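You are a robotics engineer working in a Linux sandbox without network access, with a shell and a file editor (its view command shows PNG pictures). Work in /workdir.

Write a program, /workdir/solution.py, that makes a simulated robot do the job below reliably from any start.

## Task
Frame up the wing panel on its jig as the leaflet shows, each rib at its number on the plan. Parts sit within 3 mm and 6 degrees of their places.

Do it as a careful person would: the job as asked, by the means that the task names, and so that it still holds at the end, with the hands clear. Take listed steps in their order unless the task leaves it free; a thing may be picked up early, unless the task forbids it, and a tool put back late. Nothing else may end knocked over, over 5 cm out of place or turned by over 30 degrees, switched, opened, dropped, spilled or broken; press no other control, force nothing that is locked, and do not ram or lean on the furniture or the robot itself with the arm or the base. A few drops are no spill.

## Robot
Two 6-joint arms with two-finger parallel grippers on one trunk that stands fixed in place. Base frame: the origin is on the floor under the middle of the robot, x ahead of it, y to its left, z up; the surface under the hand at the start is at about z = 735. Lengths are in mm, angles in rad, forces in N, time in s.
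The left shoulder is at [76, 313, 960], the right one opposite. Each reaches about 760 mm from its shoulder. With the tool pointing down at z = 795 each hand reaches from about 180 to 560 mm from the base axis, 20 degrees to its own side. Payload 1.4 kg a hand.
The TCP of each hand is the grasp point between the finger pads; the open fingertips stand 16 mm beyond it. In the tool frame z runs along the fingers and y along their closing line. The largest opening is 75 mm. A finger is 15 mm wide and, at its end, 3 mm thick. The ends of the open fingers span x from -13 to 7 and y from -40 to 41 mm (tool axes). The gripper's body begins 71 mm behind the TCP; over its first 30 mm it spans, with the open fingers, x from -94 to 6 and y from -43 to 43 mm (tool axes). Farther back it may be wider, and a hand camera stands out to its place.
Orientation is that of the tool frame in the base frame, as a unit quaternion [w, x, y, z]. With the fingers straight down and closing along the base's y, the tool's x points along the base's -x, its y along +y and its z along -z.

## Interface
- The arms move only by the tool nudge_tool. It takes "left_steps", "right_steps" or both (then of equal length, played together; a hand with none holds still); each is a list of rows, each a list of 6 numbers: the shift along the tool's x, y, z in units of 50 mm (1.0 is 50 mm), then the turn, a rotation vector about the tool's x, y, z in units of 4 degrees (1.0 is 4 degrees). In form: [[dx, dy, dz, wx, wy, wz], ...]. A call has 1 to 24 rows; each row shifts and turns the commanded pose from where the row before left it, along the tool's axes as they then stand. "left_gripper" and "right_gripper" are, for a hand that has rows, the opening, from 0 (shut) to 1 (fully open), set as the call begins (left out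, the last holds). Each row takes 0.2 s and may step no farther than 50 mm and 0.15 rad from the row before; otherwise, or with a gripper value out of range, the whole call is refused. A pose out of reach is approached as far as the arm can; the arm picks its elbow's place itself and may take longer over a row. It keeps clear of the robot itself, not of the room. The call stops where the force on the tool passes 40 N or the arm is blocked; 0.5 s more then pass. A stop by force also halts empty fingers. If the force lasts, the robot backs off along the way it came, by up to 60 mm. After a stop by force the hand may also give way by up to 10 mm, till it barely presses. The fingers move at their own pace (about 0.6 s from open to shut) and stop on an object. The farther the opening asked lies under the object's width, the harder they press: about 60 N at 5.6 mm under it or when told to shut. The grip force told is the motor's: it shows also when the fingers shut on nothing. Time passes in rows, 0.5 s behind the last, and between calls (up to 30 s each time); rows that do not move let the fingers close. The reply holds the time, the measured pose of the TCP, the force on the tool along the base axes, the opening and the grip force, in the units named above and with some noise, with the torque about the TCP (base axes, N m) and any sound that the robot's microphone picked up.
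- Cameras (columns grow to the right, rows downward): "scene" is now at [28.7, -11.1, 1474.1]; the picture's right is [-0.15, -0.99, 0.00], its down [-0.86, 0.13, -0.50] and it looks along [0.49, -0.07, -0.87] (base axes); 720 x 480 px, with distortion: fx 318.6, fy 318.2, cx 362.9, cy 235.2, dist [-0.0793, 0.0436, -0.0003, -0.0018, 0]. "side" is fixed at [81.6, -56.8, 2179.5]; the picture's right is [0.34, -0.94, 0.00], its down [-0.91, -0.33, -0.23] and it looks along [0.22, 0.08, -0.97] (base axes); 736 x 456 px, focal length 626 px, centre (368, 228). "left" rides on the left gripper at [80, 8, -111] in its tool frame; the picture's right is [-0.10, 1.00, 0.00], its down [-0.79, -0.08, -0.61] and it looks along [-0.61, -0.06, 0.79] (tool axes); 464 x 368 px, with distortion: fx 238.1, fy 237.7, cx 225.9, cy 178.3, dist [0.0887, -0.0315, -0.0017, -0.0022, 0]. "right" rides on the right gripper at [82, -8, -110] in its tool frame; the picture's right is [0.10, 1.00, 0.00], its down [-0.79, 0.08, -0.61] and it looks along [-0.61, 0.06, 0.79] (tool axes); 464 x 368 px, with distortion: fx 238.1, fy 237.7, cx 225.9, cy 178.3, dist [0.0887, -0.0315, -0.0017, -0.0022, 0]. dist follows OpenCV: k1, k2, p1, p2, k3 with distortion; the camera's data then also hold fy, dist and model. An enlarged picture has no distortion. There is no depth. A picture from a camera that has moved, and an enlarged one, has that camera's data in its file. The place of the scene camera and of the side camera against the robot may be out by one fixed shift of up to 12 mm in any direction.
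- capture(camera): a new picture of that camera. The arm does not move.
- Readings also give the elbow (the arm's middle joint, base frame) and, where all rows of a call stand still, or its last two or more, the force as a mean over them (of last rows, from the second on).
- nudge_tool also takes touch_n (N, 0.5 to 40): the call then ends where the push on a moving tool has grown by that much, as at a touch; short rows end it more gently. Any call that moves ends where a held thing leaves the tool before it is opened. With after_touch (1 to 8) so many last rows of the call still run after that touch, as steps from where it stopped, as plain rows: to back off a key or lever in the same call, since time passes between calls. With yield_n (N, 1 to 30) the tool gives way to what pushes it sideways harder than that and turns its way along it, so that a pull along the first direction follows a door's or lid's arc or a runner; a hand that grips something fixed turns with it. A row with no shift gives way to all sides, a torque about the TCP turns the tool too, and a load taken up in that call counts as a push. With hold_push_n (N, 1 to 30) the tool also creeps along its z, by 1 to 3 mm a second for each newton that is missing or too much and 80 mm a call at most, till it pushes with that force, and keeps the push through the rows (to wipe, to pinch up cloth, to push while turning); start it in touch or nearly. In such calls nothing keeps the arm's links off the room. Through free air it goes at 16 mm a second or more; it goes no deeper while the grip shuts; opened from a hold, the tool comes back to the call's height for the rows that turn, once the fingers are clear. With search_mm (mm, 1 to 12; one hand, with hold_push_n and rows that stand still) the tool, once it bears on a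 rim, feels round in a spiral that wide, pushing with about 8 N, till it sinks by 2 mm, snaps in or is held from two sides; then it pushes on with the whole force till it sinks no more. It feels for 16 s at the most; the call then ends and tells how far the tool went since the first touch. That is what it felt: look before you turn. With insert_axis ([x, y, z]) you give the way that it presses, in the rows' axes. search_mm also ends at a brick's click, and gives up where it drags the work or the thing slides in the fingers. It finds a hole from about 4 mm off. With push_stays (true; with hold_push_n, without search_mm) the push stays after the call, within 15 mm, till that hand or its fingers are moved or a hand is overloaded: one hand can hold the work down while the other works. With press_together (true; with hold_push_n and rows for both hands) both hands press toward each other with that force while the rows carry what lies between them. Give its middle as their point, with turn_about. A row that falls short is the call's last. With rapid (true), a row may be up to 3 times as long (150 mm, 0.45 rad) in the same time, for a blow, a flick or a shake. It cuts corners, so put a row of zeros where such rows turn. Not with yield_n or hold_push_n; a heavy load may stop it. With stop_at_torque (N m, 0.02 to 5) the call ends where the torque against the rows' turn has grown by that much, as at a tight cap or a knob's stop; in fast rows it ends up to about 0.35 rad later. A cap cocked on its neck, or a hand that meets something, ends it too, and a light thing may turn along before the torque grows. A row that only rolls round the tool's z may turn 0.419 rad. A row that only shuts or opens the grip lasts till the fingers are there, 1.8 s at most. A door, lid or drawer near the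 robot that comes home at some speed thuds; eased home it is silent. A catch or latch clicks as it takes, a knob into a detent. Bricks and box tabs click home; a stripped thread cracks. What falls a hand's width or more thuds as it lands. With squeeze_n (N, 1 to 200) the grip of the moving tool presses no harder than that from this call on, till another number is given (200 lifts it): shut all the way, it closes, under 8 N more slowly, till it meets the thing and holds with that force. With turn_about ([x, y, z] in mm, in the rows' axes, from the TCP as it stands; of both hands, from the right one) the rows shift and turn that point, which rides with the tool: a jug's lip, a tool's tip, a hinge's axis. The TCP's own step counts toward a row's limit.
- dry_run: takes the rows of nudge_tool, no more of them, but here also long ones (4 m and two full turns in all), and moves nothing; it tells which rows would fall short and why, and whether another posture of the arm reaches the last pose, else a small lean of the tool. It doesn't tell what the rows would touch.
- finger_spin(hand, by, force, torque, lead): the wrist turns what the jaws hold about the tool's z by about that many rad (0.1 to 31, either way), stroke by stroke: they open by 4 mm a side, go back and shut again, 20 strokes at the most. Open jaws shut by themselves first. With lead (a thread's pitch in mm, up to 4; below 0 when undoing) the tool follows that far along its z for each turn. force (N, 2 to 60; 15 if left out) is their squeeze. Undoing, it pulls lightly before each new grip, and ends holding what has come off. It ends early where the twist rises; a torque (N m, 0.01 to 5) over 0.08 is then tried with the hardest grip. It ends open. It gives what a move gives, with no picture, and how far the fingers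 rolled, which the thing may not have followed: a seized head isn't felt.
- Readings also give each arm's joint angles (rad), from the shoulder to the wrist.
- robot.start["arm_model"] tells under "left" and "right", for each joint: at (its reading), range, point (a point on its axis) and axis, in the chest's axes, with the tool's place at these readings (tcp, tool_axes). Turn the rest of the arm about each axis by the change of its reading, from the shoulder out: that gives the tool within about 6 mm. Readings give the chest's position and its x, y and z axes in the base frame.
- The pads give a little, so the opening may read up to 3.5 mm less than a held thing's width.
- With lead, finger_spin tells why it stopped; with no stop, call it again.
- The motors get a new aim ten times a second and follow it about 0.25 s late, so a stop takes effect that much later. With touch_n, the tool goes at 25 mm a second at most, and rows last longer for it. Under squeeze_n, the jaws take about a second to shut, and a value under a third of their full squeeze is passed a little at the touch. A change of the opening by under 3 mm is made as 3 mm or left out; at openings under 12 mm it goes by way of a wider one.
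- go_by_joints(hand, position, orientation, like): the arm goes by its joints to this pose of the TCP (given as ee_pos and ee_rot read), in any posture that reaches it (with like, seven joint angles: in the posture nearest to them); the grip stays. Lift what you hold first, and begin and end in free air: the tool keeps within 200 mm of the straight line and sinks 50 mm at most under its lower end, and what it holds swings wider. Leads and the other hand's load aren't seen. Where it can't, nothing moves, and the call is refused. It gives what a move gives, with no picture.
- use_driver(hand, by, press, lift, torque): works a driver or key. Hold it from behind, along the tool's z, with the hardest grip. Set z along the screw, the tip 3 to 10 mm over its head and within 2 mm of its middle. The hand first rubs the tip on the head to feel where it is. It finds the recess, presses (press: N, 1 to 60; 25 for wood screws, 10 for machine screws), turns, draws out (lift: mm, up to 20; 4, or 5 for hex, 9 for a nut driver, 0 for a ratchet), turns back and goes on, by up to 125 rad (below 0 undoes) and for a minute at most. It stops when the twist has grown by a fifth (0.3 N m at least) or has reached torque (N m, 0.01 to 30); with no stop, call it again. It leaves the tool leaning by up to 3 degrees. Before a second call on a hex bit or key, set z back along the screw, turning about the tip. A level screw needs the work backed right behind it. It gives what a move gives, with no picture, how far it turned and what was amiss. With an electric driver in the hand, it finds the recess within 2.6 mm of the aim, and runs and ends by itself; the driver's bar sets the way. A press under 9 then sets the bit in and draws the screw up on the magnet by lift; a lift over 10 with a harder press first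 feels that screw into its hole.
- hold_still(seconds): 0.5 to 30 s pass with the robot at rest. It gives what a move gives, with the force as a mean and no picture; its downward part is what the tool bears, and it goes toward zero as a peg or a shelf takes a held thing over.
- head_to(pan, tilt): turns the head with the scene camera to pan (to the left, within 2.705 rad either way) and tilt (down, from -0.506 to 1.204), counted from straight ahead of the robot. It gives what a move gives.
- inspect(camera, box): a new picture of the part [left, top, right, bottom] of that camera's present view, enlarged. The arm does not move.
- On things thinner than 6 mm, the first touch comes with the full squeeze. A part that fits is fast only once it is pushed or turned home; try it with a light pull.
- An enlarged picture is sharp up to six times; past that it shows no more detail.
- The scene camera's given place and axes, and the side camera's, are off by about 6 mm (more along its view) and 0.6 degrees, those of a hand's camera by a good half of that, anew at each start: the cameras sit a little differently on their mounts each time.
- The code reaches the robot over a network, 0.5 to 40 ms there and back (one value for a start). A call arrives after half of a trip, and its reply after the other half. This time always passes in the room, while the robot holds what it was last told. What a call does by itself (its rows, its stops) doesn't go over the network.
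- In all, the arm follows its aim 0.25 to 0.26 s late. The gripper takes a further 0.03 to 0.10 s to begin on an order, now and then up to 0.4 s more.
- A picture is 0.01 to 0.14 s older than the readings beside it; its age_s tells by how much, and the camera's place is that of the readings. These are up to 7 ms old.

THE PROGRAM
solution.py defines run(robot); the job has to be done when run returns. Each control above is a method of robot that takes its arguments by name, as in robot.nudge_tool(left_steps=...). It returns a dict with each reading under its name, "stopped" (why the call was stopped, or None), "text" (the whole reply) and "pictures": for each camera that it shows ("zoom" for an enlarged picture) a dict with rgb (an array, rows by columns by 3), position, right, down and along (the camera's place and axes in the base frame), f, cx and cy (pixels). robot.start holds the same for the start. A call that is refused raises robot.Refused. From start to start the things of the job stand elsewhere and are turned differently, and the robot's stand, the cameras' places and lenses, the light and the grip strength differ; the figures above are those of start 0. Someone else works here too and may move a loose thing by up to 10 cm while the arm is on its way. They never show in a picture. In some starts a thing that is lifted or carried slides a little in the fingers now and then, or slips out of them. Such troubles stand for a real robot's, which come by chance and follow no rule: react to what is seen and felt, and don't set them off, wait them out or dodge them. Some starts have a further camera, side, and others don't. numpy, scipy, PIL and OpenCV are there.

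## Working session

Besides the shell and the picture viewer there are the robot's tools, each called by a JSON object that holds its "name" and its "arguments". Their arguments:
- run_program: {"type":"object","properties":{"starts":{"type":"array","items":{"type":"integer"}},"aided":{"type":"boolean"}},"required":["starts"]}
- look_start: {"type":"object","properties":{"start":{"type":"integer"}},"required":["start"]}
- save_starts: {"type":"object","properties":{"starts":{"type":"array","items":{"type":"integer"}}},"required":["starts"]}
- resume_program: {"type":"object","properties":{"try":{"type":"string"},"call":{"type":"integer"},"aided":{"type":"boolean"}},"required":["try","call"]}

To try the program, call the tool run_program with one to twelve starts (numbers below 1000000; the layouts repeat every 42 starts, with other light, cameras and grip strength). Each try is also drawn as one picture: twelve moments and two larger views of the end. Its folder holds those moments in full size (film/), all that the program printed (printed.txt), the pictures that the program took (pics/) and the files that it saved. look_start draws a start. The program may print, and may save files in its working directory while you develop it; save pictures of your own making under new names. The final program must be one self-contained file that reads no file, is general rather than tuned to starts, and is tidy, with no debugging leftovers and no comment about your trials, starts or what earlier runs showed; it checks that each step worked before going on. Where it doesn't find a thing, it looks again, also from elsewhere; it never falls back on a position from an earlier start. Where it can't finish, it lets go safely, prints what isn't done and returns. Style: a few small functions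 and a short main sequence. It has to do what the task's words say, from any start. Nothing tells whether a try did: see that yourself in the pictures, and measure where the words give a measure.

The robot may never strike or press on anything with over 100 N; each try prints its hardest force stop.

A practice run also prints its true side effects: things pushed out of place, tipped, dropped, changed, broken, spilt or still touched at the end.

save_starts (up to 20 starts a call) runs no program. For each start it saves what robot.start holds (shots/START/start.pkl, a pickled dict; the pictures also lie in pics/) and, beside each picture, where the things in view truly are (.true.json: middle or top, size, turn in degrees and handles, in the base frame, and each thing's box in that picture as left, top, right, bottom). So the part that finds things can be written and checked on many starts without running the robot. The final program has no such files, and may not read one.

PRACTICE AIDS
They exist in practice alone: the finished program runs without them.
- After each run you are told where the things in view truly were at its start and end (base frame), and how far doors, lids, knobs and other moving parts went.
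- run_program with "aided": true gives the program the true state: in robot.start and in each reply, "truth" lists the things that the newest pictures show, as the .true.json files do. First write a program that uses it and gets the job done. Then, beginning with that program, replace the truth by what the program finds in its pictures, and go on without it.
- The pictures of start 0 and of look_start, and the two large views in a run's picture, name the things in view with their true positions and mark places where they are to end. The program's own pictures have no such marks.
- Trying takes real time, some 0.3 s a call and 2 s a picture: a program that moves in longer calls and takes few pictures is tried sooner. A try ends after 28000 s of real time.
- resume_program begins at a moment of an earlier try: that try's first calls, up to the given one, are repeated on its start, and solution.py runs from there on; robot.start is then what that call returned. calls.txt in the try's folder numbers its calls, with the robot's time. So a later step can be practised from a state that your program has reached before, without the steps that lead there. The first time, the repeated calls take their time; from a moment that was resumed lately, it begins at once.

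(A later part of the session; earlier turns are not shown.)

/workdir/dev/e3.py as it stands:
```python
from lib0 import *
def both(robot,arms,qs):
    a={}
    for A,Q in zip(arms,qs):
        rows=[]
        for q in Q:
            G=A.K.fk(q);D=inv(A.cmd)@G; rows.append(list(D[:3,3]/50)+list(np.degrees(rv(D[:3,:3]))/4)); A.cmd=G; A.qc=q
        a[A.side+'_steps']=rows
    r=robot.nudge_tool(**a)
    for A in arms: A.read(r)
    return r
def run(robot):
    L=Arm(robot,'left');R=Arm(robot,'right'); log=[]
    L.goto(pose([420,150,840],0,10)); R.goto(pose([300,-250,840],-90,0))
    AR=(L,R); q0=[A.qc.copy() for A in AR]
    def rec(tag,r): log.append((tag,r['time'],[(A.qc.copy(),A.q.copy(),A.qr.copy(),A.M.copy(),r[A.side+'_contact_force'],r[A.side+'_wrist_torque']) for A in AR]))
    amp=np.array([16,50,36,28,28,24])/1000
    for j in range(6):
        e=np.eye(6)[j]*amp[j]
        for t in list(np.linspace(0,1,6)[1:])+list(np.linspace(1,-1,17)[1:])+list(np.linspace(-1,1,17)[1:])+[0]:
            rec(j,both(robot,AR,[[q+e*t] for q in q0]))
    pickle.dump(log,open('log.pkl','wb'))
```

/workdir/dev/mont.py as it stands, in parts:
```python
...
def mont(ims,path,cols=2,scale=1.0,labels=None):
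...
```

```bash
cd /workdir; cat src/c_vision.py; cat src/d_arm.py
```

```text
from b_shapes import *
# ---------------------------------------------------------------- fitting shapes to pictures

LINE = 3
RANDOM = np.random.default_rng(0)


def camera_pose(picture):
    return from_axes(picture["position"], [picture[k] for k in ("right", "down", "along")])


class View:
    """An undistorted picture and the pose of its camera."""

    def __init__(self, picture, pose):
        self.rgb, self.pose = picture["rgb"].astype(np.float32), pose
        self.f, self.centre = picture["f"], np.array([picture["cx"], picture["cy"]]) - 0.5
        self.size = np.array(self.rgb.shape[1::-1])

    def project(self, points):
        p = carry(inv(self.pose), points)
        return p[..., :2] / np.maximum(p[..., 2:], 1) * self.f + self.centre

    def inside(self, uv, margin):
        return ((uv > margin) & (uv < self.size - 1 - margin)).all(-1)

    def motion(self, points, pivot):
        """How the points move in the picture with each shift and turn about the pivot."""
        axes = pivot[:3, :3].T
        moves = np.concatenate([np.broadcast_to(axes, (len(points), 3, 3)),
                                np.cross(axes, (points - pivot[:3, 3])[:, None])], 1)
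        return (self.project(points[:, None] + 1e-4 * moves) - self.project(points)[:, None]) * 1e4


def tones(rgb):
    r, g, b = np.moveaxis(np.log(np.maximum(rgb, 0) + 10), -1, 0)
    return np.stack([(r + g) / 2, r - b, g - r], -1)


def clip_near(face):
    kept = []
    for a, b in zip(np.roll(face, 1, 0), face):
        if (a[2] > 15) != (b[2] > 15):
            kept.append(a + (b - a) * (15 - a[2]) / (b[2] - a[2]))
        if b[2] > 15:
            kept.append(b)
    return np.array(kept)


def render(view, things):
    """The number of the face seen at each pixel, counted through all things; -1 where there is none."""
    seen, nearness = np.full(view.size[::-1], -1), np.zeros(view.size[::-1], np.float32)
    u, v = (((np.arange(n) - c) / view.f).astype(np.float32) for n, c in zip(view.size, view.centre))
    first = 0
    for shape, pose in things:
        local = inv(view.pose) @ pose
        normals = shape.normals @ local[:3, :3].T
        reach = (normals * carry(local, [f[0] for f in shape.faces])).sum(1)
        for k in np.flatnonzero(reach < -1e-3):
            face = carry(local, shape.faces[k])
            face = face if face[:, 2].min() > 15 else clip_near(face)
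            if len(face) < 3:
                continue
            uv = face[:, :2] / face[:, 2:] * view.f + view.centre
            (u0, v0), (u1, v1) = np.maximum(uv.min(0), 0).astype(int), np.minimum(uv.max(0) + 2, view.size).astype(int)
            if u0 < u1 and v0 < v1:
                mask = cv2.fillPoly(np.zeros((v1 - v0, u1 - u0), np.uint8),
                                    [np.round((uv - (u0, v0)) * 16).astype(np.int32)], 1, shift=4)
                a, b, c = (normals[k] / reach[k]).astype(np.float32)
                near = a * u[u0:u1] + (b * v[v0:v1, None] + c)
                front = (mask > 0) & (near > nearness[v0:v1, u0:u1])
                nearness[v0:v1, u0:u1][front], seen[v0:v1, u0:u1][front] = near[front], first + k
        first += len(shape.faces)
    return seen


def features(view, things, others):
    """Visible edge and line points of the things, as rows of: point, picture normal, tone, weight."""
    seen = render(view, things + others)
    starts = np.cumsum([0] + [len(shape.faces) for shape, _ in things + others])
    patch = np.concatenate([s.patch + k for (s, _), k in zip(things + others, starts)] + [[-1]])
    normals = np.concatenate([s.normals @ pose[:3, :3].T for s, pose in things + others] + [[Z]])
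    looks = np.concatenate([s.looks for s, _ in things + others] + [[MAT]])
    looks[:, 0] += 0.9 * (np.maximum(normals[:, 2], 0) - 1)
    rows = [np.zeros((0, 7))]
    for (shape, pose), first in zip(things, starts):
        for marks in (shape.edges, shape.lines):
            points = carry(pose, marks[:, :3])
            uv = view.project(points)
            across = unit(view.project(points + 0.1 * marks[:, 3:6] @ pose[:3, :3].T) - uv)[:, ::-1] * (1, -1)
            keep = view.inside(uv, 6) & ((points - view.pose[:3, 3]) @ view.pose[:3, 2] > 20)
            marks, points, uv, across = marks[keep], points[keep], uv[keep], across[keep]
            at = np.round(uv[:, None] + across[:, None] * np.array([-3.5, -1.6, 1.6, 3.5])[:, None]).astype(int)
            beside = seen[at[..., 1], at[..., 0]]
            if marks.shape[1] == 6:
                tone, weight = np.full(len(uv), LINE), 2.0 * (np.abs(looks[beside] - PAPER) < 0.05).all((1, 2))
            else:
                own = marks[:, 6:].astype(int) + first
                facing = (normals[own] * (view.pose[:3, 3] - points)[:, None]).sum(2) > 0
                shown = (patch[beside[:, 1:3], None] == patch[own][:, None]).any(1) & facing
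                bare = (beside >= first) & (beside < first + len(shape.faces))
                outline = (facing.sum(1) == 1) & (shown.any(1) | (bare[:, 1] != bare[:, 2]))
                crease = shown.all(1) & (patch[own[:, 0]] != patch[own[:, 1]])
                step = np.nan_to_num(looks[beside[:, 2]] - looks[beside[:, 1]]) * (0.4, 1, 0.9)
                tone = np.abs(step).argmax(1)
                step = step[np.arange(len(tone)), tone]
                clean = (np.abs(looks[beside[:, ::2]] - looks[beside[:, 1::2]]) < 0.25).all((1, 2))
                weight = (outline | crease) * (np.abs(step) > 0.15) * np.where(clean, 1, 0.2)
                across = across * np.sign(step)[:, None]
            rows.append(np.c_[points, across, tone, weight][weight > 0])
    return np.concatenate(rows)


def candidates(view, rows, reach):
    """For each feature the offsets along its normal where the picture has such an edge, and their weights."""
    uv, across, tone = view.project(rows[:, :3]), rows[:, 3:5], rows[:, 5].astype(int)
    steps = np.arange(-reach - 4, reach + 4.1, 0.5)
    profile = 0
    for slide in (-2.25, -0.75, 0.75, 2.25):
        at = (uv + slide * across[:, ::-1] * (1, -1))[:, None] + steps[:, None] * across[:, None]
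        profile += cv2.remap(view.rgb, at.astype(np.float32), None, cv2.INTER_CUBIC, None, cv2.BORDER_REPLICATE) / 4
    toned = tones(gaussian_filter1d(profile, 1.2, 1))
    rise = (toned[:, 10:-2] - toned[:, 2:-10])[np.arange(len(uv)), :, tone % LINE]
    sharp = norm(gaussian_filter1d(profile, 1.6, 1, order=1), axis=2)[:, 6:-6]
    left, middle, right = toned[:, :-12, 0], toned[:, 6:-6, 0], toned[:, 12:, 0]
    line = (tone == LINE)[:, None]
    peak = np.where(line, (left + right) / 2 - middle, sharp)
    strength = np.where(line, (np.minimum(left, right) - middle - 0.008) / 0.05, np.minimum(rise / 0.15, sharp / 2.5) - 0.2)
    a, b, c = peak[:, :-2], peak[:, 1:-1], peak[:, 2:]
    top = (b > a) & (b >= c)
    offset = steps[7:-7] + 0.25 * (a - c) / np.where(top, a - 2 * b + c, 1e9)
    weight = np.clip(strength[:, 1:-1], 0, 1) * top
    weight *= np.sqrt(np.abs(b) / (np.abs(b * (weight > 0)).max(1, keepdims=True) + 1e-9))
    best = np.argsort(-weight, 1)[:, :3]
    return np.take_along_axis(offset, best, 1), np.take_along_axis(weight, best, 1)


def edge_maps(view, kinds):
    """Half-size maps of how much each place looks like a feature of a kind (tone and one of 16 directions)."""
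    toned = tones(cv2.GaussianBlur(view.rgb, (0, 0), 0.9))
    slopes = [cv2.resize(cv2.Sobel(toned, -1, *d), None, fx=0.5, fy=0.5, interpolation=cv2.INTER_AREA) for d in ((1, 0), (0, 1))]
    light, maps = np.ascontiguousarray(toned[..., 0]), []
    for tone, turn in (divmod(kind, 16) for kind in kinds):
        c, s = np.cos(turn * np.pi / 8), np.sin(turn * np.pi / 8)
        if tone == LINE:
            sides = [np.roll(light, (round(k * s), round(k * c)), (0, 1)) for k in (-3, 3)]
            strength = cv2.resize(np.maximum(np.minimum(*sides) - light, 0), slopes[0].shape[1::-1], interpolation=cv2.INTER_AREA) / 0.04
        else:
            du, dv = slopes[0][..., tone], slopes[1][..., tone]
            strength = (c * du + s * dv - 1.2 * np.abs(s * du - c * dv)) / (0.6, 0.35, 0.3)[tone]
        maps.append(np.clip(strength - 0.2, 0, 1).astype(np.float32))
    return maps


def search(views, found, pivot, spread):
    """The likeliest shift and turn about the pivot, in units of the spread, from coarse to fine."""
    flow = np.concatenate([v.motion(r[:, :3], pivot) for v, r in zip(views, found)]) * spread[:, None]
    rows = np.concatenate(found)
    slope = np.einsum("nkj,nj->nk", flow, rows[:, 3:5])
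    lever = ((slope @ inv(slope.T @ slope / len(rows) + 4 * np.eye(6))) * slope).sum(1) * np.sqrt(rows[:, 6]) + 1e-9
    chosen = np.searchsorted(np.cumsum(lever), (np.arange(300) + 0.5) / 300 * lever.sum())
    flow, rows = flow[chosen], rows[chosen]
    source = np.repeat(np.arange(len(views)), [len(r) for r in found])[chosen]
    kind = rows[:, 5].astype(int) * 16 + np.round(np.arctan2(rows[:, 4], rows[:, 3]) * 8 / np.pi).astype(int) % 16
    pairs, layer = np.unique(np.c_[source, kind], axis=0, return_inverse=True)
    maps = sum((edge_maps(v, pairs[pairs[:, 0] == k, 1]) for k, v in enumerate(views)), [])
    uv = np.concatenate([v.project(r[:, :3]) for v, r in zip(views, found)])[chosen]
    metric = np.einsum("nkj,nlj->kl", flow, flow) / len(flow)
    height, width = np.max([m.shape for m in maps], 0) + 2
    blur, best, scatter = max(np.sqrt(np.trace(metric)) / 5, 1.5), np.zeros((1, 6)), np.eye(6) * 1.3
    while blur > 1.2:
        stack = np.zeros((len(maps), height, width), np.float32)
        for k, m in enumerate(maps):
            soft = cv2.GaussianBlur(m, (0, 0), blur / 2)
            soft = (soft - 0.6 * cv2.blur(soft, (int(3 * blur) | 1,) * 2)) * blur
            stack[k, 1:m.shape[0] + 1, 1:m.shape[1] + 1] = np.minimum(soft, 1)
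        for count in (4000, 1500):
            trial = np.r_[best, best[RANDOM.integers(len(best), size=count)] + RANDOM.normal(size=(count, 6)) @ scatter.T]
            at = [np.clip((uv[:, j] + trial @ flow[..., j].T) / 2 + 1.25, 0, n - 1).astype(int) for j, n in enumerate((width, height))]
            score = stack[layer.ravel(), at[1], at[0]].mean(1) - 0.002 * (trial ** 2).sum(1)
            best = trial[np.argsort(-score)[:25]]
            scatter = np.linalg.cholesky(inv(2 * np.eye(6) + metric / (0.6 * blur) ** 2))
        blur /= 1.8
    return best[0]


class Fit:
    """Moves things about a pivot, within a spread along its axes, till their edges lie on the pictures'.

    move: the change of their poses. support: the share of their edges that was found.
    doubt: what is left of the spread.
    """

    def __init__(self, views, things, others, pivot, spread, wide=True):
        spread = np.array(spread, float) * (1, 1, 1, DEG, DEG, DEG)
        self.move, self.support, self.doubt, self.count = np.eye(4), 0.0, spread, 0
        state = np.zeros(6)
        for reach in (None,) * wide + (6, 3):
            here = pivot @ frame(*(state * spread).reshape(2, 3))
            found = [features(v, [(s, self.move @ p) for s, p in things], others) for v in views]
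            used = [(v, r) for v, r in zip(views, found) if len(r) > 3]
            if sum(len(r) for _, r in used) < 15:
                self.support = 0.0
                return
            if reach:
                state = self.refine(used, here, spread, state, reach)
            else:
                state = search(*zip(*used), here, spread)
            self.move = pivot @ frame(*(state * spread).reshape(2, 3)) @ inv(pivot)

    def refine(self, used, pivot, spread, start, reach):
        rows = np.concatenate([r for _, r in used])
        slope = np.concatenate([np.einsum("nkj,nj->nk", v.motion(r[:, :3], pivot), r[:, 3:5]) for v, r in used]) * spread
        offset, strength = (np.concatenate(c) for c in zip(*(candidates(v, r, reach) for v, r in used)))
        step = np.zeros(6)
        for width in np.geomspace(reach / 2, reach / 4, 8):
            belief = strength * np.exp(-0.5 * ((offset - (slope @ step)[:, None]) / width) ** 2)
            belief /= belief.sum(1, keepdims=True) + 0.1
            weight = belief * rows[:, 6:]
            knowledge = slope.T @ (slope * weight.sum(1, keepdims=True)) + np.eye(6)
            step = np.linalg.solve(knowledge, slope.T @ (weight * offset).sum(1) - start)
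        total = slope.T @ (slope * rows[:, 6:]) + np.eye(6)
        lever = ((slope @ inv(total)) * slope).sum(1) * rows[:, 6]
        self.support = lever @ belief.sum(1) / lever.sum()
        self.doubt, self.count = np.sqrt(np.diag(inv(knowledge))) * spread, int(belief.sum())
        self.used, self.belief, self.resid = used, belief.sum(1), (belief * (offset - (slope @ step)[:, None])).sum(1) / (belief.sum(1) + 1e-9)  #DEV
        return start + step


from c_vision import *
# ---------------------------------------------------------------- the arms

JOINTS = [0, 1, 3, 4, 5, 6]
FRICTION = np.array([6, 18, 12, 11, 12, 9]) * 1e-3   # how far each joint trails its command
FULL_OPENING = 75.0
DOWN = frame(turn=np.pi * Y)


class Trouble(Exception):
    """A step did not work."""


def tool_pose(position, yaw=0.0, pitch=0.0, roll=0.0):
    """Fingers down, the camera behind them when facing yaw; with pitch they point ahead, with roll to the right."""
    return frame(position, yaw * DEG * Z) @ frame(turn=-pitch * DEG * Y) @ frame(turn=-roll * DEG * X) @ DOWN


class Arm:
    """One arm. Poses are true ones in the jig's frame; q is what the joints read."""

    def __init__(self, robot, side):
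        self.robot, self.side, self.sign = robot, side, 1 if side == "left" else -1
        model, chest = robot.start["arm_model"][side], np.array(robot.start["chest position"])
        self.at, self.range = (np.array(model[k])[JOINTS] for k in ("at", "range"))
        self.range = self.range + (0.05, -0.05)
        self.range[2, 0] = 0.5    # the elbow stays clear of its straight position
        self.points, self.axes = np.array(model["point"])[JOINTS] + chest, unit(np.array(model["axis"])[JOINTS])
        self.home = from_axes(model["tcp"] + chest, model["tool_axes"])
        self.base, self.errors, self.local = np.eye(4), np.zeros(12), np.eye(4)
        self.held, self.grip = None, np.eye(4)
        self.read(robot.start)
        self.aim = self.q
        self.command = self.chain(self.q)[0]
        self.told_mount = inv(self.command) @ camera_pose(robot.start["pictures"][side])
        self.mount = self.told_mount

    def read(self, reply):
        pose = frame(reply[self.side + "_ee_pos"], Rotation.from_quat(np.roll(reply[self.side + "_ee_rot"], -1)).as_rotvec())
        self.q = np.array(reply[self.side + "_joint angles"])[JOINTS]
        self.sharpen(pose, (10, 10, 10, 1000, 1000, 1000), 1000)
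        self.width, self.reply = reply[self.side + "_width"], reply

    def sharpen(self, pose, weight, joint_weight):
        """Improves the rounded joint readings with a reading of the tool's pose."""
        now, points, axes = self.chain(self.q)
        slope = np.c_[np.cross(axes, now[:3, 3] - points), axes] * weight
        self.q = self.q + np.linalg.solve(slope @ slope.T + np.eye(6) * joint_weight ** 2, slope @ (gap(now, pose) * weight))

    def chain(self, q):
        """The tool's pose as the robot reckons it, and the points and axes of the joints."""
        pose, points, axes = np.eye(4), np.zeros((6, 3)), np.zeros((6, 3))
        for j in range(6):
            points[j], axes[j] = carry(pose, self.points[j]), pose[:3, :3] @ self.axes[j]
            link = frame(turn=self.axes[j] * (q[j] - self.at[j]))
            link[:3, 3] = self.points[j] - link[:3, :3] @ self.points[j]
            pose = pose @ link
        return pose @ self.home, points, axes

    def true_angles(self, q, errors):
        """Each joint has an offset, and the shoulder and elbow sag with the arm's reach."""
        sag = np.array([0, np.sin(q[1]), np.sin(q[1] + q[2] - 0.24), 0, 0, 0])
        return q + errors[:6] + errors[6:] * sag

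    def pose(self, q=None):
        return self.local @ self.base @ self.chain(self.true_angles(self.q if q is None else q, self.errors))[0]

    def solve(self, goal, q):
        """Joint readings for a pose, starting from q, and how far they miss it (mm)."""
        weight = np.array([1, 1, 1, 150, 150, 150])
        goal = inv(self.local @ self.base) @ goal
        last = np.inf
        for _ in range(60):
            pose, points, axes = self.chain(self.true_angles(q, self.errors))
            miss = gap(pose, goal) * weight
            if norm(miss) < 0.01 or abs(last - norm(miss)) < 0.003 * norm(miss):
                break
            last = norm(miss)
            slope = np.c_[np.cross(axes, pose[:3, 3] - points), axes].T * weight[:, None]
            step = np.linalg.solve(slope.T @ slope + np.eye(6) * 5 * last, slope.T @ miss)
            q = np.clip(q + step / max(1, 2 * np.abs(step).max()), *self.range.T)
        return q, norm(miss)

    def reach(self, goal):
        """Joint readings for a pose, or None where it is out of reach."""
        x, y, _ = carry(inv(self.base), goal[:3, 3]) - self.points[0]
        roll = self.yaw(goal) - np.arctan2(y, x)
        q, miss = self.solve(goal, np.array([-self.sign * np.arctan2(y, x), 0.8, 1.4, 0.9, 1.57, self.sign * np.clip(roll, -2, 2)]))
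        return q if miss < 0.2 else None

    def yaw(self, pose):
        """The turn of the tool about the vertical, on the branch that the wrist can reach."""
        turn = (pose @ DOWN)[:2, :2]
        x, y, _ = carry(inv(self.base), pose[:3, 3]) - self.points[0]
        outward = np.arctan2(y, x)
        return outward + (np.arctan2(turn[1, 0] - turn[0, 1], np.trace(turn)) - outward + np.pi) % (2 * np.pi) - np.pi

    def send(self, path, opening=None, **options):
        """Commands these joint angles, row by row. Raises Trouble when the arm was stopped."""
        poses = []
        for q in path:
            before = poses[-1] if poses else self.command
            step = gap(before, self.chain(q)[0])
            count = int(max(norm(step[:3]) / 42, norm(step[3:]) / 0.13)) + 1
            poses += [self.chain(self.aim + (q - self.aim) * (k + 1) / count)[0] for k in range(count)]
            self.aim = q
        if opening is not None:
            options[self.side + "_gripper"] = float(np.clip(opening / FULL_OPENING, 0, 1))
        for first in range(0, len(poses), 24):
            rows = []
            for pose in poses[first:first + 24]:
                rows.append((twist(inv(self.command) @ pose) / ([50] * 3 + [4 * DEG] * 3)).tolist())
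                self.command = pose
            self.read(self.robot.nudge_tool(**{self.side + "_steps": rows}, **options))
            if self.reply["stopped"]:
                self.aim, self.command = self.q, self.chain(self.q)[0]
                raise Trouble(f"the {self.side} arm {self.reply['stopped']}")

    def line(self, start, goal, q, step=30.0):
        """Joint readings along the straight way between two poses."""
        ends = []
        for pose in (start, goal):
            yaw = self.yaw(pose)
            ends.append(np.r_[twist(pose @ DOWN @ frame(turn=-yaw * Z)), yaw])
        change = ends[1] - ends[0]
        count, path = int(max(norm(change[:3]) / step, norm(change[3:]) / 0.11)) + 1, []
        for k in range(count):
            at = ends[0] + change * (k + 1) / count
            q = self.solve(frame(at[:3], at[3:6]) @ frame(turn=at[6] * Z) @ DOWN, q)[0]
            path.append(q)
        return path

    def lead(self, path):
        """Commands that make the joints follow a path in spite of their friction."""
        commands, before, ahead = [], self.q, self.aim - self.q
        for q in path:
            ahead = np.clip(ahead + 8 * (q - before), -FRICTION, FRICTION)
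            commands.append(q + ahead)
            before = q
        return commands

    def go(self, *goals, step=30.0, opening=None):
        """Moves in straight lines through the poses."""
        path, start = [self.q], self.pose()
        for goal in goals:
            path += self.line(start, goal, path[-1], step)
            start = goal
        commands = self.lead(path[1:])
        self.send(commands + commands[-1:] * 2, opening)

    def settle(self, goal, tolerance=1.0, tries=3):
        """Comes to a nearby pose with a slow run-up from above, so that every joint stops on a known side of its play."""
        q, miss = self.solve(goal, self.q)
        if miss > 1:
            raise Trouble(f"the {self.side} arm cannot reach that pose")
        way = np.ones(6)
        way[1:4] = np.sign(self.solve(frame(-2 * Z) @ goal, q)[0] - q + 1e-9)[1:4]
        ahead = way * FRICTION
        for _ in range(tries):
            self.send([q + ahead - 3.6 * way * FRICTION * left for left in np.r_[1, 1, np.linspace(1, 0, 7), 0]])
            error = gap(self.pose(), goal)
            if getattr(self, 'verbose', 0): print('   settle', (self.q - q) * 1000, error[:3], 'ahead', ahead * 1000)  #DEV
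            if norm(error[:3]) + 100 * norm(error[3:]) < tolerance:
                break
            ahead = ahead + q - self.q

    def look(self, point=None, zoom=1.0):
        """An enlarged picture around a point of the room, or around the fingertips."""
        told = self.robot.start["pictures"][self.side]
        size = np.array(told["rgb"].shape[1::-1])
        p = carry(inv(self.mount), (0, 0, 10) if point is None else carry(inv(self.pose()), point))
        half = size / zoom / 2
        middle = np.clip(p[:2] / p[2] * told["f"] + (told["cx"], told["cy"]), half, size - half)
        area = np.clip(np.r_[middle - half, middle + half], 0, np.r_[size, size])
        picture = self.robot.inspect(camera=self.side, box=area.tolist())["pictures"]["zoom"]
        self.sharpen(camera_pose(picture) @ inv(self.told_mount), (10, 10, 10, 3000, 3000, 3000), 100)
        return View(picture, self.pose() @ self.mount)

    def body(self):
        return finger_shape(self.width), self.pose()

    def calibrate(self, sightings):
        """Fits the joints' errors, the base's place and the camera's turn to (q, camera pose) pairs."""
        spread = np.r_[[0.06] * 6, [0.02] * 6, 8, 8, 3, 0.002, 0.002, 0.015, 1, 1, 1, 0.008, 0.008, 0.008]

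        def misses(state):
            x = state * spread
            base, mount = frame(x[12:15], x[15:18]) @ self.base, self.mount @ frame(x[18:21], x[21:])
            poses = [base @ self.chain(self.true_angles(q, x[:12]))[0] @ mount for q, _ in sightings]
            return np.r_[np.ravel([gap(a, b) * (1, 1, 1, 200, 200, 200) for a, (_, b) in zip(poses, sightings)]), state]

        best = least_squares(misses, np.zeros(len(spread)), loss="soft_l1", f_scale=2.0)
        x = best.x * spread
        return x[:12], frame(x[12:15], x[15:18]) @ self.base, self.mount @ frame(x[18:21], x[21:]), best.fun[:-len(x)]
```

```bash
cd /workdir; cat dev/e7.py; echo ------; cat dev/t6.py; echo ------; cat dev/dbg.py; cat dev/mk.sh; cat dev/mont.py; ls runs | tail -5
```

```text
from dbg import *
from d_arm import *
import pickle
JIG=jig_shape()
def run(robot):
    C=[t for t in robot.start['truth'] if t['name']=='wing jig'][0]['centre']; C=np.array([C[0],C[1],759.])
    out=[]; AR={s:Arm(robot,s) for s in ('left','right')}
    def shot(A,p,z,tag):
        v=A.look(p,z); out.append((tag,A.side,v,A.pose(),A.width,A.q,{s:(a.pose(),a.width) for s,a in AR.items()})); return v
    def go(A,*a,**k):
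        g=tool_pose(*a)
        if A.reach(g) is None: print('unreach',a); return False
        A.go(g,**k); return True
    def park(A): A.go(tool_pose([250-C[0],A.sign*460-C[1],240],A.sign*20))
    for A in AR.values(): A.base=frame(-C); park(A)
    for A in AR.values():
        S=[]; s=A.sign; b0,m0=A.base,A.mount
        for x,y,z,yaw,p,r in ((-20,100,130,0,0,0),(-20,120,60,-70,15,0),(0,150,60,10,25,0),(-50,40,70,-20,0,15),(10,10,60,-45,25,-15),(-40,150,70,40,-10,0),(-60,60,50,-100,10,0)):
            g=tool_pose([x,s*y,z],s*yaw,p,s*r)
            if A.reach(g) is None: print('unreach',x,y,z); continue
            A.go(g); A.settle(g,99)
            v=shot(A,None,1,'cal'); first=not S
            for sp in ([[10,10,10,3,3,3]] if len(S)<3 else [])+[[3,3,3,1,1,1]]:
                f=Fit([v],[(JIG,np.eye(4))],[(finger_shape(A.width),v.pose@inv(A.mount))],v.pose,sp); v.pose=inv(f.move)@v.pose
            print(A.side,'%.2f'%f.support,f.count,gap(A.pose()@A.mount,v.pose)*[1,1,1,57,57,57])
            S.append((A.q,v.pose)); A.base,A.mount=b0,m0
            A.errors,A.base,A.mount,res=A.calibrate(S)
        print(A.errors*1000,twist(A.base@inv(b0)),twist(inv(m0)@A.mount),'\n',res.reshape(-1,6))
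        for w in (75,40,10):
            go(A,[-10,s*100,50],0,0,opening=w); A.send([A.aim]*2); shot(A,None,2.5,'finger')
        if s>0:
            for p in ([-60,205,5],[80,205,5]):
                go(A,[p[0],190,60],0,15,opening=75); shot(A,p,2,'fence')
            go(A,[-60,190,70],-90,10); shot(A,[-60,205,5],1.5,'fence')
            go(A,[100,200,90],-10,25); go(A,[150,190,70],-10,28); shot(A,[165,190,5],3,'ends'); shot(A,[165,150,5],1.5,'ends')
            if go(A,[130,190,70],-55,28): shot(A,[175,198,8],4,'ends'); shot(A,[140,190,5],1.5,'ends')
            go(A,[0,190,120],0,10)
            go(A,[-110,165,50],0,25); shot(A,[-134,165,-3],2,'web'); shot(A,[-134,130,-3],1.2,'web')
            go(A,[-130,200,60],-50,20); shot(A,[-150,186,0],4,'web')
            go(A,[-100,30,70],0,25); shot(A,[-134,30,-3],1,'web')
        else:
            go(A,[100,-200,90],10,25,opening=75); go(A,[150,-190,70],10,28); shot(A,[165,-180,5],3,'ends'); shot(A,[165,-150,5],1.5,'ends')
            if go(A,[130,-190,70],55,28): shot(A,[190,-186,8],4,'ends'); shot(A,[140,-180,5],1.5,'ends')
            go(A,[130,-314,60],0,20); shot(A,[143,-314,-3],1.7,'tip')
            if go(A,[130,-300,60],50,25): shot(A,[143,-314,-3],1.7,'tip')
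            if go(A,[130,-320,60],-40,25): shot(A,[143,-314,-3],1.7,'tip')
            go(A,[0,-200,120],0,10)
            go(A,[-110,-150,50],0,25); shot(A,[-134,-150,-3],2,'web'); shot(A,[-134,-120,-3],1.2,'web')
        for x in (-88,24)+((136,) if s>0 else ()):
            go(A,[x+15,s*350,90],0,25); go(A,[x+15,s*350,50],0,25); shot(A,[x+10,s*350,0],1.2,'rib')
        go(A,[0,s*300,150],0,0); park(A)
    L,R=AR['left'],AR['right']
    go(L,[0,90,40],0,0,opening=4); go(R,[0,-110,90],90,25); shot(R,[0,90,50],4,'seen'); shot(R,[0,90,70],1.3,'seen')
    go(L,[0,90,40],-80,0,opening=20); shot(R,[0,90,50],4,'seen');  shot(R,[0,90,70],1.3,'seen')
    park(R)
    L.verbose=1
    for g in (tool_pose([-8,145,36],0,0),tool_pose([-8,55,36],0,15)):
        L.go(g); L.settle(g,0,5)
        for dz in (2,2,3,3,5):
            g=frame(-dz*Z)@g; q0=L.solve(frame(dz*Z)@g,L.q)[0]; q1=L.solve(g,L.q)[0]; a=L.aim
            L.send([a+(q1-q0)*t for t in (.5,1,1)]); print(dz,gap(g,L.pose())[:3],(L.q-q1)*1000)
    pickle.dump(out,open('out.pkl','wb'))
------
from ba import *
import pickle
o=pickle.load(open('../runs/013_start5/out.pkl','rb'))
G.update(fx0=-3.,fx1=3.,ft0=2.5,fx2=-14.,fx3=5.,ft1=7.,fi=0.,fz=0.)
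def tips(w):
    s=Shape()
    for side in (-1,1): s.loft([np.insert(box(a,b,side*(w/2+i),side*(w/2+t)),2,z,1) for a,b,i,t,z in ((G['fx0'],G['fx1'],G['fi'],G['ft0'],16),(G['fx2'],G['fx3'],G['fi'],G['ft1'],0))],(-2,0,0))
    s.edges=s.edges[s.edges[:,2]>1]; s.looks[:,0]-=0; return s
paper=Shape().plate(box(-900,900,-900,900),2,-1,0,PAPER)
obs=[dict(key=i,make=lambda i=i:tips(o[i][4]),views=[o[i][2]],pose=o[i][3],others=[(paper,np.eye(4))],spread=[3,3,3,.3,.3,.3],wide=True) for i in (7,8,9,31,32,33)]
adjust(obs,'fx0 ft0 fx2 fx3 ft1 fi'.split(),{'*':3,'fx0':1},8,bias=False)
for x,i in zip(obs,(7,8,9,31,32,33)): print(o[i][4],twist(inv(o[i][3])@x['pose']),x['fit'].support)
ims=[]
for x in obs:
    im=draw(x['fit'],3,.6)[0]; ims.append(im[300:750])
mont(ims[:2]+ims[2:6:3],'../pics/m.png',1,1)
------
import sys; sys.path.insert(0,'/workdir/src')
from c_vision import *
from mont import mont
np.set_printoptions(precision=2,suppress=True,linewidth=200)
def draw(fit,s=1,gamma=1):
    out=[];k=0
    for v,r in getattr(fit,'used',[]):
        im=cv2.resize((255*(v.rgb/255)**gamma).astype(np.uint8),None,fx=s,fy=s,interpolation=cv2.INTER_CUBIC)
        for p,b,w in zip(v.project(r[:,:3]),fit.belief[k:k+len(r)],r[:,6]):
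            cv2.circle(im,tuple(np.round(((p+.5)*s-.5)*16).astype(int)),12,((0,160,0) if w>.5 else (0,200,255)) if b>.5 else (255,0,0),-1,cv2.LINE_AA,4)
        k+=len(r); out.append(im)
    return out
def wire(v,things,s=1,col=(255,0,0)):
    im=cv2.resize(v.rgb.astype(np.uint8),None,fx=s,fy=s,interpolation=cv2.INTER_CUBIC)
    r=features(v,things,[])
    for p in v.project(r[:,:3]): cv2.circle(im,tuple(np.round(((p+.5)*s-.5)*16).astype(int)),12,col,-1,cv2.LINE_AA,4)
    return im
#!/bin/bash
# makes solution.py a stub that runs an experiment
printf "import sys\nsys.path.insert(0,'/workdir/dev')\nfrom $1 import run\n" > /workdir/solution.py
import numpy as np,cv2
def mont(ims,path,cols=2,scale=1.0,labels=None):
    h=max(i.shape[0] for i in ims);w=max(i.shape[1] for i in ims)
    rows=(len(ims)+cols-1)//cols; W=np.zeros((rows*h,cols*w,3),np.uint8)
    for k,i in enumerate(ims):
        i=np.ascontiguousarray(i)
        if labels is not None: i=cv2.putText(i.copy(),str(labels[k]),(3,14),0,0.5,(255,0,255),1)
        W[k//cols*h:k//cols*h+i.shape[0],k%cols*w:k%cols*w+i.shape[1]]=i
    if scale!=1: W=cv2.resize(W,None,fx=scale,fy=scale,interpolation=cv2.INTER_AREA if scale<1 else cv2.INTER_CUBIC)
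    cv2.imwrite(path,W[...,::-1])
011_start12
012_start0
013_start5
014_start12
014_start5
```

View /workdir/start0/pics/000_scene.png

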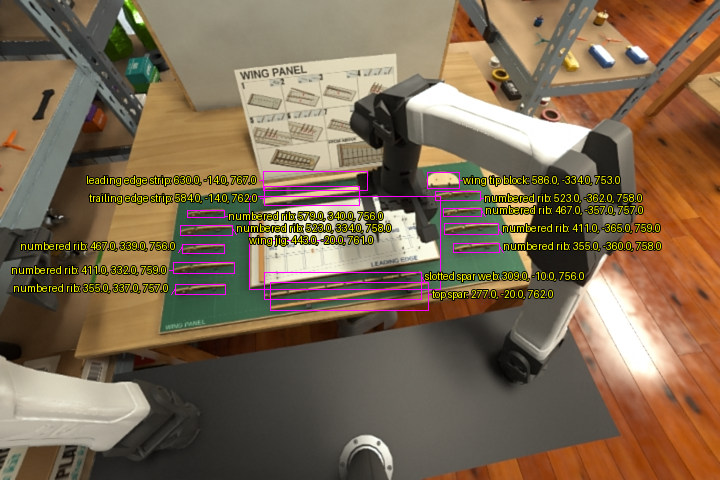

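```bash
cd /workdir; cat dev/e8.py; ls runs/014_start5 runs/014_start5/pics | head -40; tail -30 runs/014_start5/printed.txt; ls shots/5 shots/5/pics; python3 -c "
import json
for t in json.load(open('shots/5/pics/000_scene.true.json')): print(t)
" | head -30
```

```text
from dbg import *
from d_arm import *
import pickle
PROF={'lin6':[3,3,3,2.5,2,1.5,1,.5,0,0],'lin3':[3,3,3,2,1,0,0],'step':[3,3,3,0,0,0],'lin5x5':[5,5,5,4,3,2,1,0,0],'lin2':[3,3,3,1.5,0,0,0],
 'lin4x6':[6,6,6,4.5,3,1.5,0,0,0],'dith':[3,-3,2.6,-2.6,2.2,-2.2,1.9,-1.9,1.6,-1.6,1.4,-1.4,1.2,-1.2,1,-1,.8,-.8,.6,-.6,.3,-.3,0,0]}
def run(robot):
    L=Arm(robot,'left'); rng=np.random.default_rng(1); out={}
    for g in (tool_pose([430,150,880],0,0),tool_pose([450,30,880],0,20)):
        L.go(g); q0=L.solve(g,L.q)[0]; way=np.array([1,1,1,-1,1,1.]); print(q0)
        for n,p in PROF.items():
            R=[];P=[]
            for k in range(9):
                c=q0+rng.uniform(-4e-3,4e-3,6)
                L.send([c-way*FRICTION*x for x in p]); R.append((L.q-c)*1000); P.append(gap(L.pose(c),L.pose())[:3])
            R=np.array(R)[1:];P=np.array(P)[1:]; print('%7s'%n,R.mean(0).round(1),R.std(0).round(1),P.std(0))
runs/014_start5:
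calls.txt
film
film.png
pics
printed.txt
solution.py

runs/014_start5/pics:
000_left.json
000_left.png
000_right.json
000_right.png
000_scene.json
000_scene.png
000_side.json
000_side.png
[0.35 0.71 1.27 1.17 1.57 0.35]
   lin6 [ -6.7 -18.7 -11.5   9.4 -13.   -9.7] [0.7 2.8 4.  2.5 1.1 1.3] [0.55 0.36 0.76]
   lin3 [ -6.1 -18.   -8.5   9.3 -12.1 -11. ] [1.7 3.3 5.  2.  2.2 1.6] [0.75 0.76 0.77]
   step [ -8.1 -17.9  -6.2   7.1 -10.8 -10.6] [2.8 5.1 9.8 5.6 2.2 2.6] [1.47 0.92 0.96]
 lin5x5 [ -6.3 -15.8 -16.3  11.6 -12.7  -9.2] [1.6 3.  5.4 3.7 2.  1.8] [0.63 0.62 0.64]
   lin2 [ -6.4 -14.2 -16.8  11.6 -11.1 -10.1] [1.4 4.2 9.2 5.5 2.7 1.6] [0.97 0.7  0.79]
 lin4x6 [ -5.6 -14.4 -16.8  12.1 -10.7 -10.6] [1.6 4.9 8.3 4.9 2.7 2.7] [0.84 0.74 0.94]
   dith [ 0.8 11.7 -3.1  0.9  3.8  3.2] [1.2 1.2 5.5 5.2 0.7 2.7] [0.48 0.66 1.4 ]
[0.62 0.71 1.26 0.89 1.77 0.6 ]
   lin6 [ -5.3 -12.  -20.3  13.8 -11.5  -6.9] [0.8 3.7 6.1 4.7 1.5 2.3] [0.35 0.48 0.38]
   lin3 [ -6.5 -15.3 -14.5  12.7 -13.  -10. ] [1.2 2.1 3.4 3.6 1.6 2.3] [0.57 0.34 0.76]
   step [ -3.5 -14.6 -19.2  16.8 -11.5  -7. ] [1.3 4.9 7.4 5.1 2.2 2.5] [0.66 0.56 0.46]
 lin5x5 [ -4.3 -17.8 -12.4  12.1 -11.1  -5.9] [1.7 3.2 6.9 5.2 1.5 1.7] [0.48 0.88 0.53]
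   lin2 [ -5.1 -19.7 -11.4  12.4 -10.9  -6. ] [1.  3.8 4.3 3.2 1.9 0.6] [0.48 0.54 0.96]
 lin4x6 [ -3.6 -16.6  -9.8   9.4  -9.5  -7.1] [2.2 5.2 7.4 4.  1.9 2.6] [1.01 1.01 0.57]
   dith [2.7 8.9 1.3 2.5 6.9 5. ] [1.7 4.9 3.3 3.2 3.5 3.5] [0.56 0.4  2.13]
shots/5:
pics
start.pkl

shots/5/pics:
000_left.json
000_left.png
000_left.true.json
000_right.json
000_right.png
000_right.true.json
000_scene.json
000_scene.png
000_scene.true.json
000_side.json
000_side.png
000_side.true.json
time_s
things
```

```bash
cd /workdir; python3 -c "
import json
for t in json.load(open('shots/5/pics/000_scene.true.json'))['things']: print(t)
" | head -30; python3 - <<'E'
import pickle
s=pickle.load(open('/workdir/shots/5/start.pkl','rb'))
print(s.keys()); print({k:(v if k!='rgb' else v.shape) for k,v in s['pictures']['scene'].items()})
import pprint; pprint.pprint(s['arm_model']['left'])
E
cat dev/t4.py | head -50; cat runs/014_start5/calls.txt | head -5
```

```text
{'name': 'wing jig', 'centre': [393.0, 80.0, 761.0], 'size': [470.0, 214.0, 28.0], 'yaw': -90.0, 'tilt': 0, 'foot_top_z': [747.0, 775.0], 'box': [242, 188, 464, 295]}
{'name': 'leading edge strip', 'centre': [580.0, 86.0, 767.0], 'size': [384.0, 28.0, 17.0], 'yaw': -93.0, 'tilt': 0, 'foot_top_z': [759.0, 776.0], 'box': [287, 158, 444, 178]}
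{'name': 'trailing edge strip', 'centre': [534.0, 86.0, 762.0], 'size': [384.0, 63.0, 7.0], 'yaw': -84.0, 'tilt': 0, 'foot_top_z': [759.0, 766.0], 'box': [283, 174, 444, 196]}
{'name': 'slotted spar web', 'centre': [259.0, 90.0, 756.0], 'size': [376.0, 4.0, 19.0], 'yaw': -90.0, 'tilt': 0, 'foot_top_z': [747.0, 766.0], 'box': [254, 281, 435, 306]}
{'name': 'numbered rib', 'centre': [361.0, -265.0, 759.0], 'size': [4.0, 152.0, 25.0], 'yaw': -180.0, 'tilt': 0, 'foot_top_z': [747.0, 772.0], 'box': [477, 260, 548, 272]}
{'name': 'numbered rib', 'centre': [361.0, 432.0, 759.0], 'size': [4.0, 145.0, 24.0], 'yaw': 180.0, 'tilt': 0, 'foot_top_z': [747.0, 771.0], 'box': [170, 228, 234, 239]}
{'name': 'numbered rib', 'centre': [473.0, -262.0, 758.0], 'size': [4.0, 138.0, 23.0], 'yaw': 180.0, 'tilt': 0, 'foot_top_z': [747.0, 770.0], 'box': [478, 217, 538, 228]}
{'name': 'numbered rib', 'centre': [473.0, 434.0, 758.0], 'size': [4.0, 131.0, 22.0], 'yaw': 180.0, 'tilt': 0, 'foot_top_z': [747.0, 769.0], 'box': [207, 189, 239, 198]}
{'name': 'numbered rib', 'centre': [305.0, -260.0, 758.0], 'size': [4.0, 124.0, 21.0], 'yaw': -180.0, 'tilt': 0, 'foot_top_z': [747.0, 768.0], 'box': [482, 285, 542, 296]}
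{'name': 'numbered rib', 'centre': [305.0, 437.0, 757.0], 'size': [4.0, 117.0, 20.0], 'yaw': -180.0, 'tilt': 0, 'foot_top_z': [747.0, 767.0], 'box': [166, 251, 218, 261]}
{'name': 'numbered rib', 'centre': [417.0, -257.0, 757.0], 'size': [4.0, 110.0, 19.0], 'yaw': 180.0, 'tilt': 0, 'foot_top_z': [747.0, 766.0], 'box': [482, 239, 532, 248]}
{'name': 'numbered rib', 'centre': [417.0, 439.0, 756.0], 'size': [4.0, 103.0, 18.0], 'yaw': 180.0, 'tilt': 0, 'foot_top_z': [747.0, 765.0], 'box': [185, 209, 229, 218]}
{'name': 'numbered rib', 'centre': [529.0, 440.0, 756.0], 'size': [4.0, 96.0, 17.0], 'yaw': 180.0, 'tilt': 0, 'foot_top_z': [747.0, 764.0]}
{'name': 'top spar', 'centre': [227.0, 80.0, 762.0], 'size': [372.0, 6.0, 6.0], 'yaw': -90.0, 'tilt': 0, 'foot_top_z': [759.0, 765.0], 'box': [256, 296, 439, 320]}
{'name': 'wing tip block', 'centre': [536.0, -234.0, 753.0], 'size': [47.0, 92.0, 12.0], 'yaw': -4.0, 'tilt': 0, 'foot_top_z': [747.0, 759.0], 'box': [475, 190, 514, 212]}
{'name': 'green project board', 'centre': [405.0, 80.0, 747.0], 'size': [900.0, 390.0, 24.0], 'yaw': -90.0, 'tilt': 0, 'foot_top_z': [735.0, 759.0], 'box': [139, 160, 569, 343]}
dict_keys(['stopped', 'text', 'time', 'left_ee_pos', 'left_ee_rot', 'left_contact_force', 'left_wrist_torque', 'left_width', 'left_finger_force', 'left_joint angles', 'left_elbow', 'right_ee_pos', 'right_ee_rot', 'right_contact_force', 'right_wrist_torque', 'right_width', 'right_finger_force', 'right_joint angles', 'right_elbow', 'chest position', 'chest axes', 'head pan, tilt', 'pictures', 'arm_model'])
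{'position': array([  25.9,    9.4, 1471.4]), 'right': array([ 0.1301, -0.9915,  0.    ]), 'down': array([-0.8764, -0.115 , -0.4676]), 'along': array([ 0.4636,  0.0609, -0.8839]), 'f': 369.0, 'cx': 362.9, 'cy': 235.2, 'fy': 368.5, 'dist': array([-0.0793,  0.0436, -0.0003, -0.0018,  0.    ]), 'model': 'radial', 'age_s': 0.042, 'rgb': (480, 720, 3)}
{'at': [0.11851, 0.01623, 0.0, 1.74568, 1.37811, 1.58214, 0.11502],
 'axis': [[0.0, 0.0, -1.0],
          [0.1182, 0.993, 0.0],
          [0.0, 0.0, 0.0],
          [0.1182, 0.993, 0.0],
          [0.1182, 0.993, 0.0],
          [0.993, -0.1182, 0.0016],
          [-0.0029, -0.011, 0.9999]],
 'point': [[60.0, 300.0, -40.9],
           [79.9, 297.6, 0.0],
           [79.9, 297.6, 0.0],
           [84.1, 297.1, 264.0],
           [334.3, 267.3, 276.3],
           [373.6, 262.7, 202.4],
           [334.5, 267.7, 167.0]],
 'range': [[-2.58309, 3.01942],
           [-1.53589, 2.05949],
           [0.0, 0.0],
           [0.03491, 3.05433],
           [-1.53589, 1.53589],
           [0.03491, 3.10669],
           [-2.05949, 2.05949]],
 'slides': [False, False, False, False, False, False, False],
 'tcp': [290.9, 269.3, 35.9],
 'tool_axes': [[-1.0, 0.0036, -0.0029],
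               [0.0035, 0.9999, 0.0111],
               [0.0029, 0.011, -0.9999]]}
from ba import *
import pickle
o=pickle.load(open('../runs/013_start5/out.pkl','rb')); p=pickle.load(open('../runs/012_start0/out.pkl','rb'))
def V(i): return o[i][2] if i<100 else View(p[i-100][3],p[i-100][2])
def hand(i): return [(finger_shape(o[i][4]),o[i][3])] if i<100 else []
R=lambda x,y,z,a: frame([x,y,z],[0,0,a*DEG])
RIB={0:(-32,-345),1:(-32,352),2:(80,-342),3:(80,354),4:(-88,-340),5:(-88,357),6:(24,-337),7:(24,359),8:(136,360)}
ims=[]
def ob(key,make,i,pose,piv=(0,0,0),sp=(3,3,3,1,1,1)): return dict(key=key,make=make,views=[V(i)],pose=pose,others=hand(i),spread=sp,wide=True,pivot=frame(piv))
def go(obs,names,sig,n=4,show=3):
    adjust(obs,names.split(),sig,n); print(np.array([x['fit'].support for x in obs]))
    for x in obs[:show]: ims.extend(draw(x['fit']))
go([ob(k,lambda k=k:rib_shape(k),i,R(RIB[k][0],RIB[k][1]+26.8-1.26*k,-12,-90)) for k,i in ((5,100),(1,103),(4,117),(0,118),(8,23),(7,22),(6,44),(5,101),(4,119),(5,104),(5,21),(4,43),(2,44),(3,22),(5,102),(5,105))],
 'nose0 nose8 h0 h8 f1 f2 f4 f5 g0 g1 g2 g4 g5 ht nw nd nb sw sd0 sd8 sb cb',{'*':1,**{k:.02 for k in 'f1 f2 f4 f5 g0 g1 g2 g4 g5'.split()}},5,2)
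go([ob(0,web_shape,i,R(-134,10,-12,-90),(10-y,0,0)) for i,y in ((17,165),(108,77),(106,175),(41,-150),(18,130),(20,30),(42,-120),(107,140))],'wl wf wo wh ww wb kw kd kb',{'*':1,'wf':.2},4,2)
go([ob(0,spar_shape,i,R(-166,0,0,-90),(-y,0,0)) for i,y in ((19,180),(113,180),(17,165),(41,-150),(107,140))],'sp_b',{'*':1},3,1)
go([ob(0,tip_shape,i,R(117,-319,-12,86),(0,-20,6),(5,5,4,1,1,2)) for i in (38,120,123,39,40,121,122)],'tb_a tb_b tb_e tb_n0 tb_w0 tb_d0 tb_n1 tb_w1 tb_d1 tb_y0 tb_y1 tb_r tb_x0 tb_x1',{'*':1,'tb_a':.05},5,2)
go([ob(0,le_shape,i,R(187,6,0,-90),(6-y,0,0)) for i,y in ((13,180),(15,180),(36,-180),(34,-180),(14,180),(16,180),(35,-170),(37,-170))],'le_h0 le_h1 le_n0 le_n1 le_c',{'*':2,'le_c':.02},5,3)
go([ob(0,te_shape,i,R(141,6,0,-90),(6-y,0,0)) for i,y in ((15,180),(34,-180),(13,180),(14,180),(16,180),(35,-170),(37,-170))],'te_h te_t te_c',{'*':2,'te_c':.02},4,2)
mont(ims,'../pics/m.png',4)
1 2.6 s nudge_tool
2 5.4 s nudge_tool
3 7.9 s nudge_tool
4 10.5 s nudge_tool
5 13.0 s nudge_tool
```

```bash
cd /workdir; ls pics | head -80; ls runs; ls runs/013_start5/pics | head -10; cat dev/t5.py | head -60
```

```text
all.png
m.png
m0.png
m1.png
m2.png
002_start0
005_start0
006_start0
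007_start0
007_start1
008_start1
009_start1
010_start0
010_start12
011_start0
011_start12
012_start0
013_start5
014_start12
014_start5
000_left.json
000_left.png
000_right.json
000_right.png
000_scene.json
000_scene.png
000_side.json
000_side.png
006_zoom.json
006_zoom.png
from ba import *
import pickle
o=pickle.load(open('../runs/013_start5/out.pkl','rb')); p=pickle.load(open('../runs/012_start0/out.pkl','rb'))
obs=[dict(key=0,make=jig_shape,views=[o[i][2]],pose=np.eye(4),others=[(finger_shape(o[i][4]),o[i][3])],spread=[3,3,3,1,1,1],wide=True) for i in (10,11,12,17,41,16,0,1,2,3,4,5,6,7,24,25,26,27,28,29,30,31,20,18,42)]
VV=pickle.load(open('vv2.pkl','rb'))
for C,am,V in VV:
  for i,x in enumerate(V):
    if x.x[1] in('left','right') and i%3==0: obs.append(dict(key=0,make=jig_shape,views=[View(x.x[5],x.T.copy())],pose=np.eye(4),others=[(finger_shape(75),x.T@inv(x.T0)@frame(-np.array(C))@x.x[2])],spread=[5,5,5,2,2,2]))
G.update(bx=105.5,bx0=-108.5,px0=-103.5,px=100.5,fence_h=12.3,fence_h0=12.3)
adjust(obs,'fence0 fence1 fence_h fence_h0 fence_x fence_x0 fence_b bx bx0 by bb px py px0 py0'.split(),{'*':3},6)
```

```bash
cd /workdir; for d in runs/010_start0 runs/011_start12 runs/010_start12 runs/007_start1; do echo $d; ls $d/pics | grep png | tr '\n' ' '; echo; done; cat dev/e4.py | head -40
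```

```text
runs/010_start0
000_left.png 000_right.png 000_scene.png 000_side.png 003_zoom.png 004_zoom.png 005_zoom.png 006_zoom.png 010_zoom.png 
runs/011_start12
000_left.png 000_right.png 000_scene.png 000_side.png 004_zoom.png 005_zoom.png 006_zoom.png 007_zoom.png 011_zoom.png 013_zoom.png 015_zoom.png 018_zoom.png 020_zoom.png 022_zoom.png 025_zoom.png 027_zoom.png 029_zoom.png 032_zoom.png 034_zoom.png 037_zoom.png 039_zoom.png 042_zoom.png 044_zoom.png 046_zoom.png 049_zoom.png 052_zoom.png 058_zoom.png 061_zoom.png 063_zoom.png 066_zoom.png 068_zoom.png 071_zoom.png 073_zoom.png 075_zoom.png 078_zoom.png 080_zoom.png 082_zoom.png 085_zoom.png 087_zoom.png 091_zoom.png 093_zoom.png 095_zoom.png 098_zoom.png 100_zoom.png 
runs/010_start12
000_left.png 000_right.png 000_scene.png 000_side.png 004_zoom.png 005_zoom.png 006_zoom.png 007_zoom.png 011_zoom.png 
runs/007_start1
000_left.png 000_right.png 000_scene.png 000_side.png 
from e3 import *
def run(robot):
    L=Arm(robot,'left');R=Arm(robot,'right'); log=[]
    L.goto(pose([420,150,850],0,10)); R.goto(pose([300,-250,850],-90,0))
    AR=(L,R); q0=[A.qc.copy() for A in AR]
    rng=np.random.default_rng(0)
    d=np.array([7,24,-16,-13,13,11])/1000
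    def test(name,seq,n=8):
        E=[[],[]];P=[[],[]]
        for i in range(n):
            qs=[q+rng.normal(size=6)*0.005 for q in q0]
            both(robot,AR,[[q+s*d for s in seq] for q in qs])
            for a,A in enumerate(AR):
                E[a].append((A.q+A.qr)/2-qs[a]); P[a].append(A.M[:3,3]-A.K.fk(qs[a])[:3,3])
        for a in range(2): print(name,a,'mean',np.round(np.mean(E[a],0)*1000,1),'sd',np.round(np.std(E[a],0)*1000,1),'tcp sd',np.round(np.std(P[a],0),2))
    test('run1',[3,3,3,0])
    test('run3',[3,3,3,2,1,0])
    test('run6',[3,3,3,2.5,2,1.5,1,.5,0])
    test('dith1',[(-1)**i*a for i,a in enumerate(np.linspace(3,0.5,20))]+[0])
    test('dith1b',[(-1)**i*a for i,a in enumerate(np.linspace(2,0.8,14))]+[0])
    test('dith2',[(-1)**(i//2)*a for i,a in enumerate(np.linspace(2,0.5,22))]+[0])
    test('dith3',[(-1)**i*a for i,a in enumerate(np.linspace(3.5,1,10))]+[0])
    for amp in (0.8,1.0,1.2,1.4,1.6,1.8,2.0,2.3):
        for sg in (1,-1):
            qs=[(A.q+A.qr)/2 for A in AR]
            both(robot,AR,[[q,q+sg*amp*d,q] for q in qs])
            print('pulse',amp*sg,[np.round(((A.q+A.qr)/2-q)*1000,0) for A,q in zip(AR,qs)])
```

```bash
cd /workdir/dev; python3 - <<'E'
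from mont import mont
import cv2
ims=[cv2.imread(f'../runs/{d}/pics/{n}_zoom.png')[...,::-1] for d,n in (('010_start0','003'),('010_start0','004'),('010_start0','005'),('010_start0','006'),('011_start12','004'),('011_start12','005'))]
mont(ims,'../pics/m.png',2)
E
```

```text
(no output)
```

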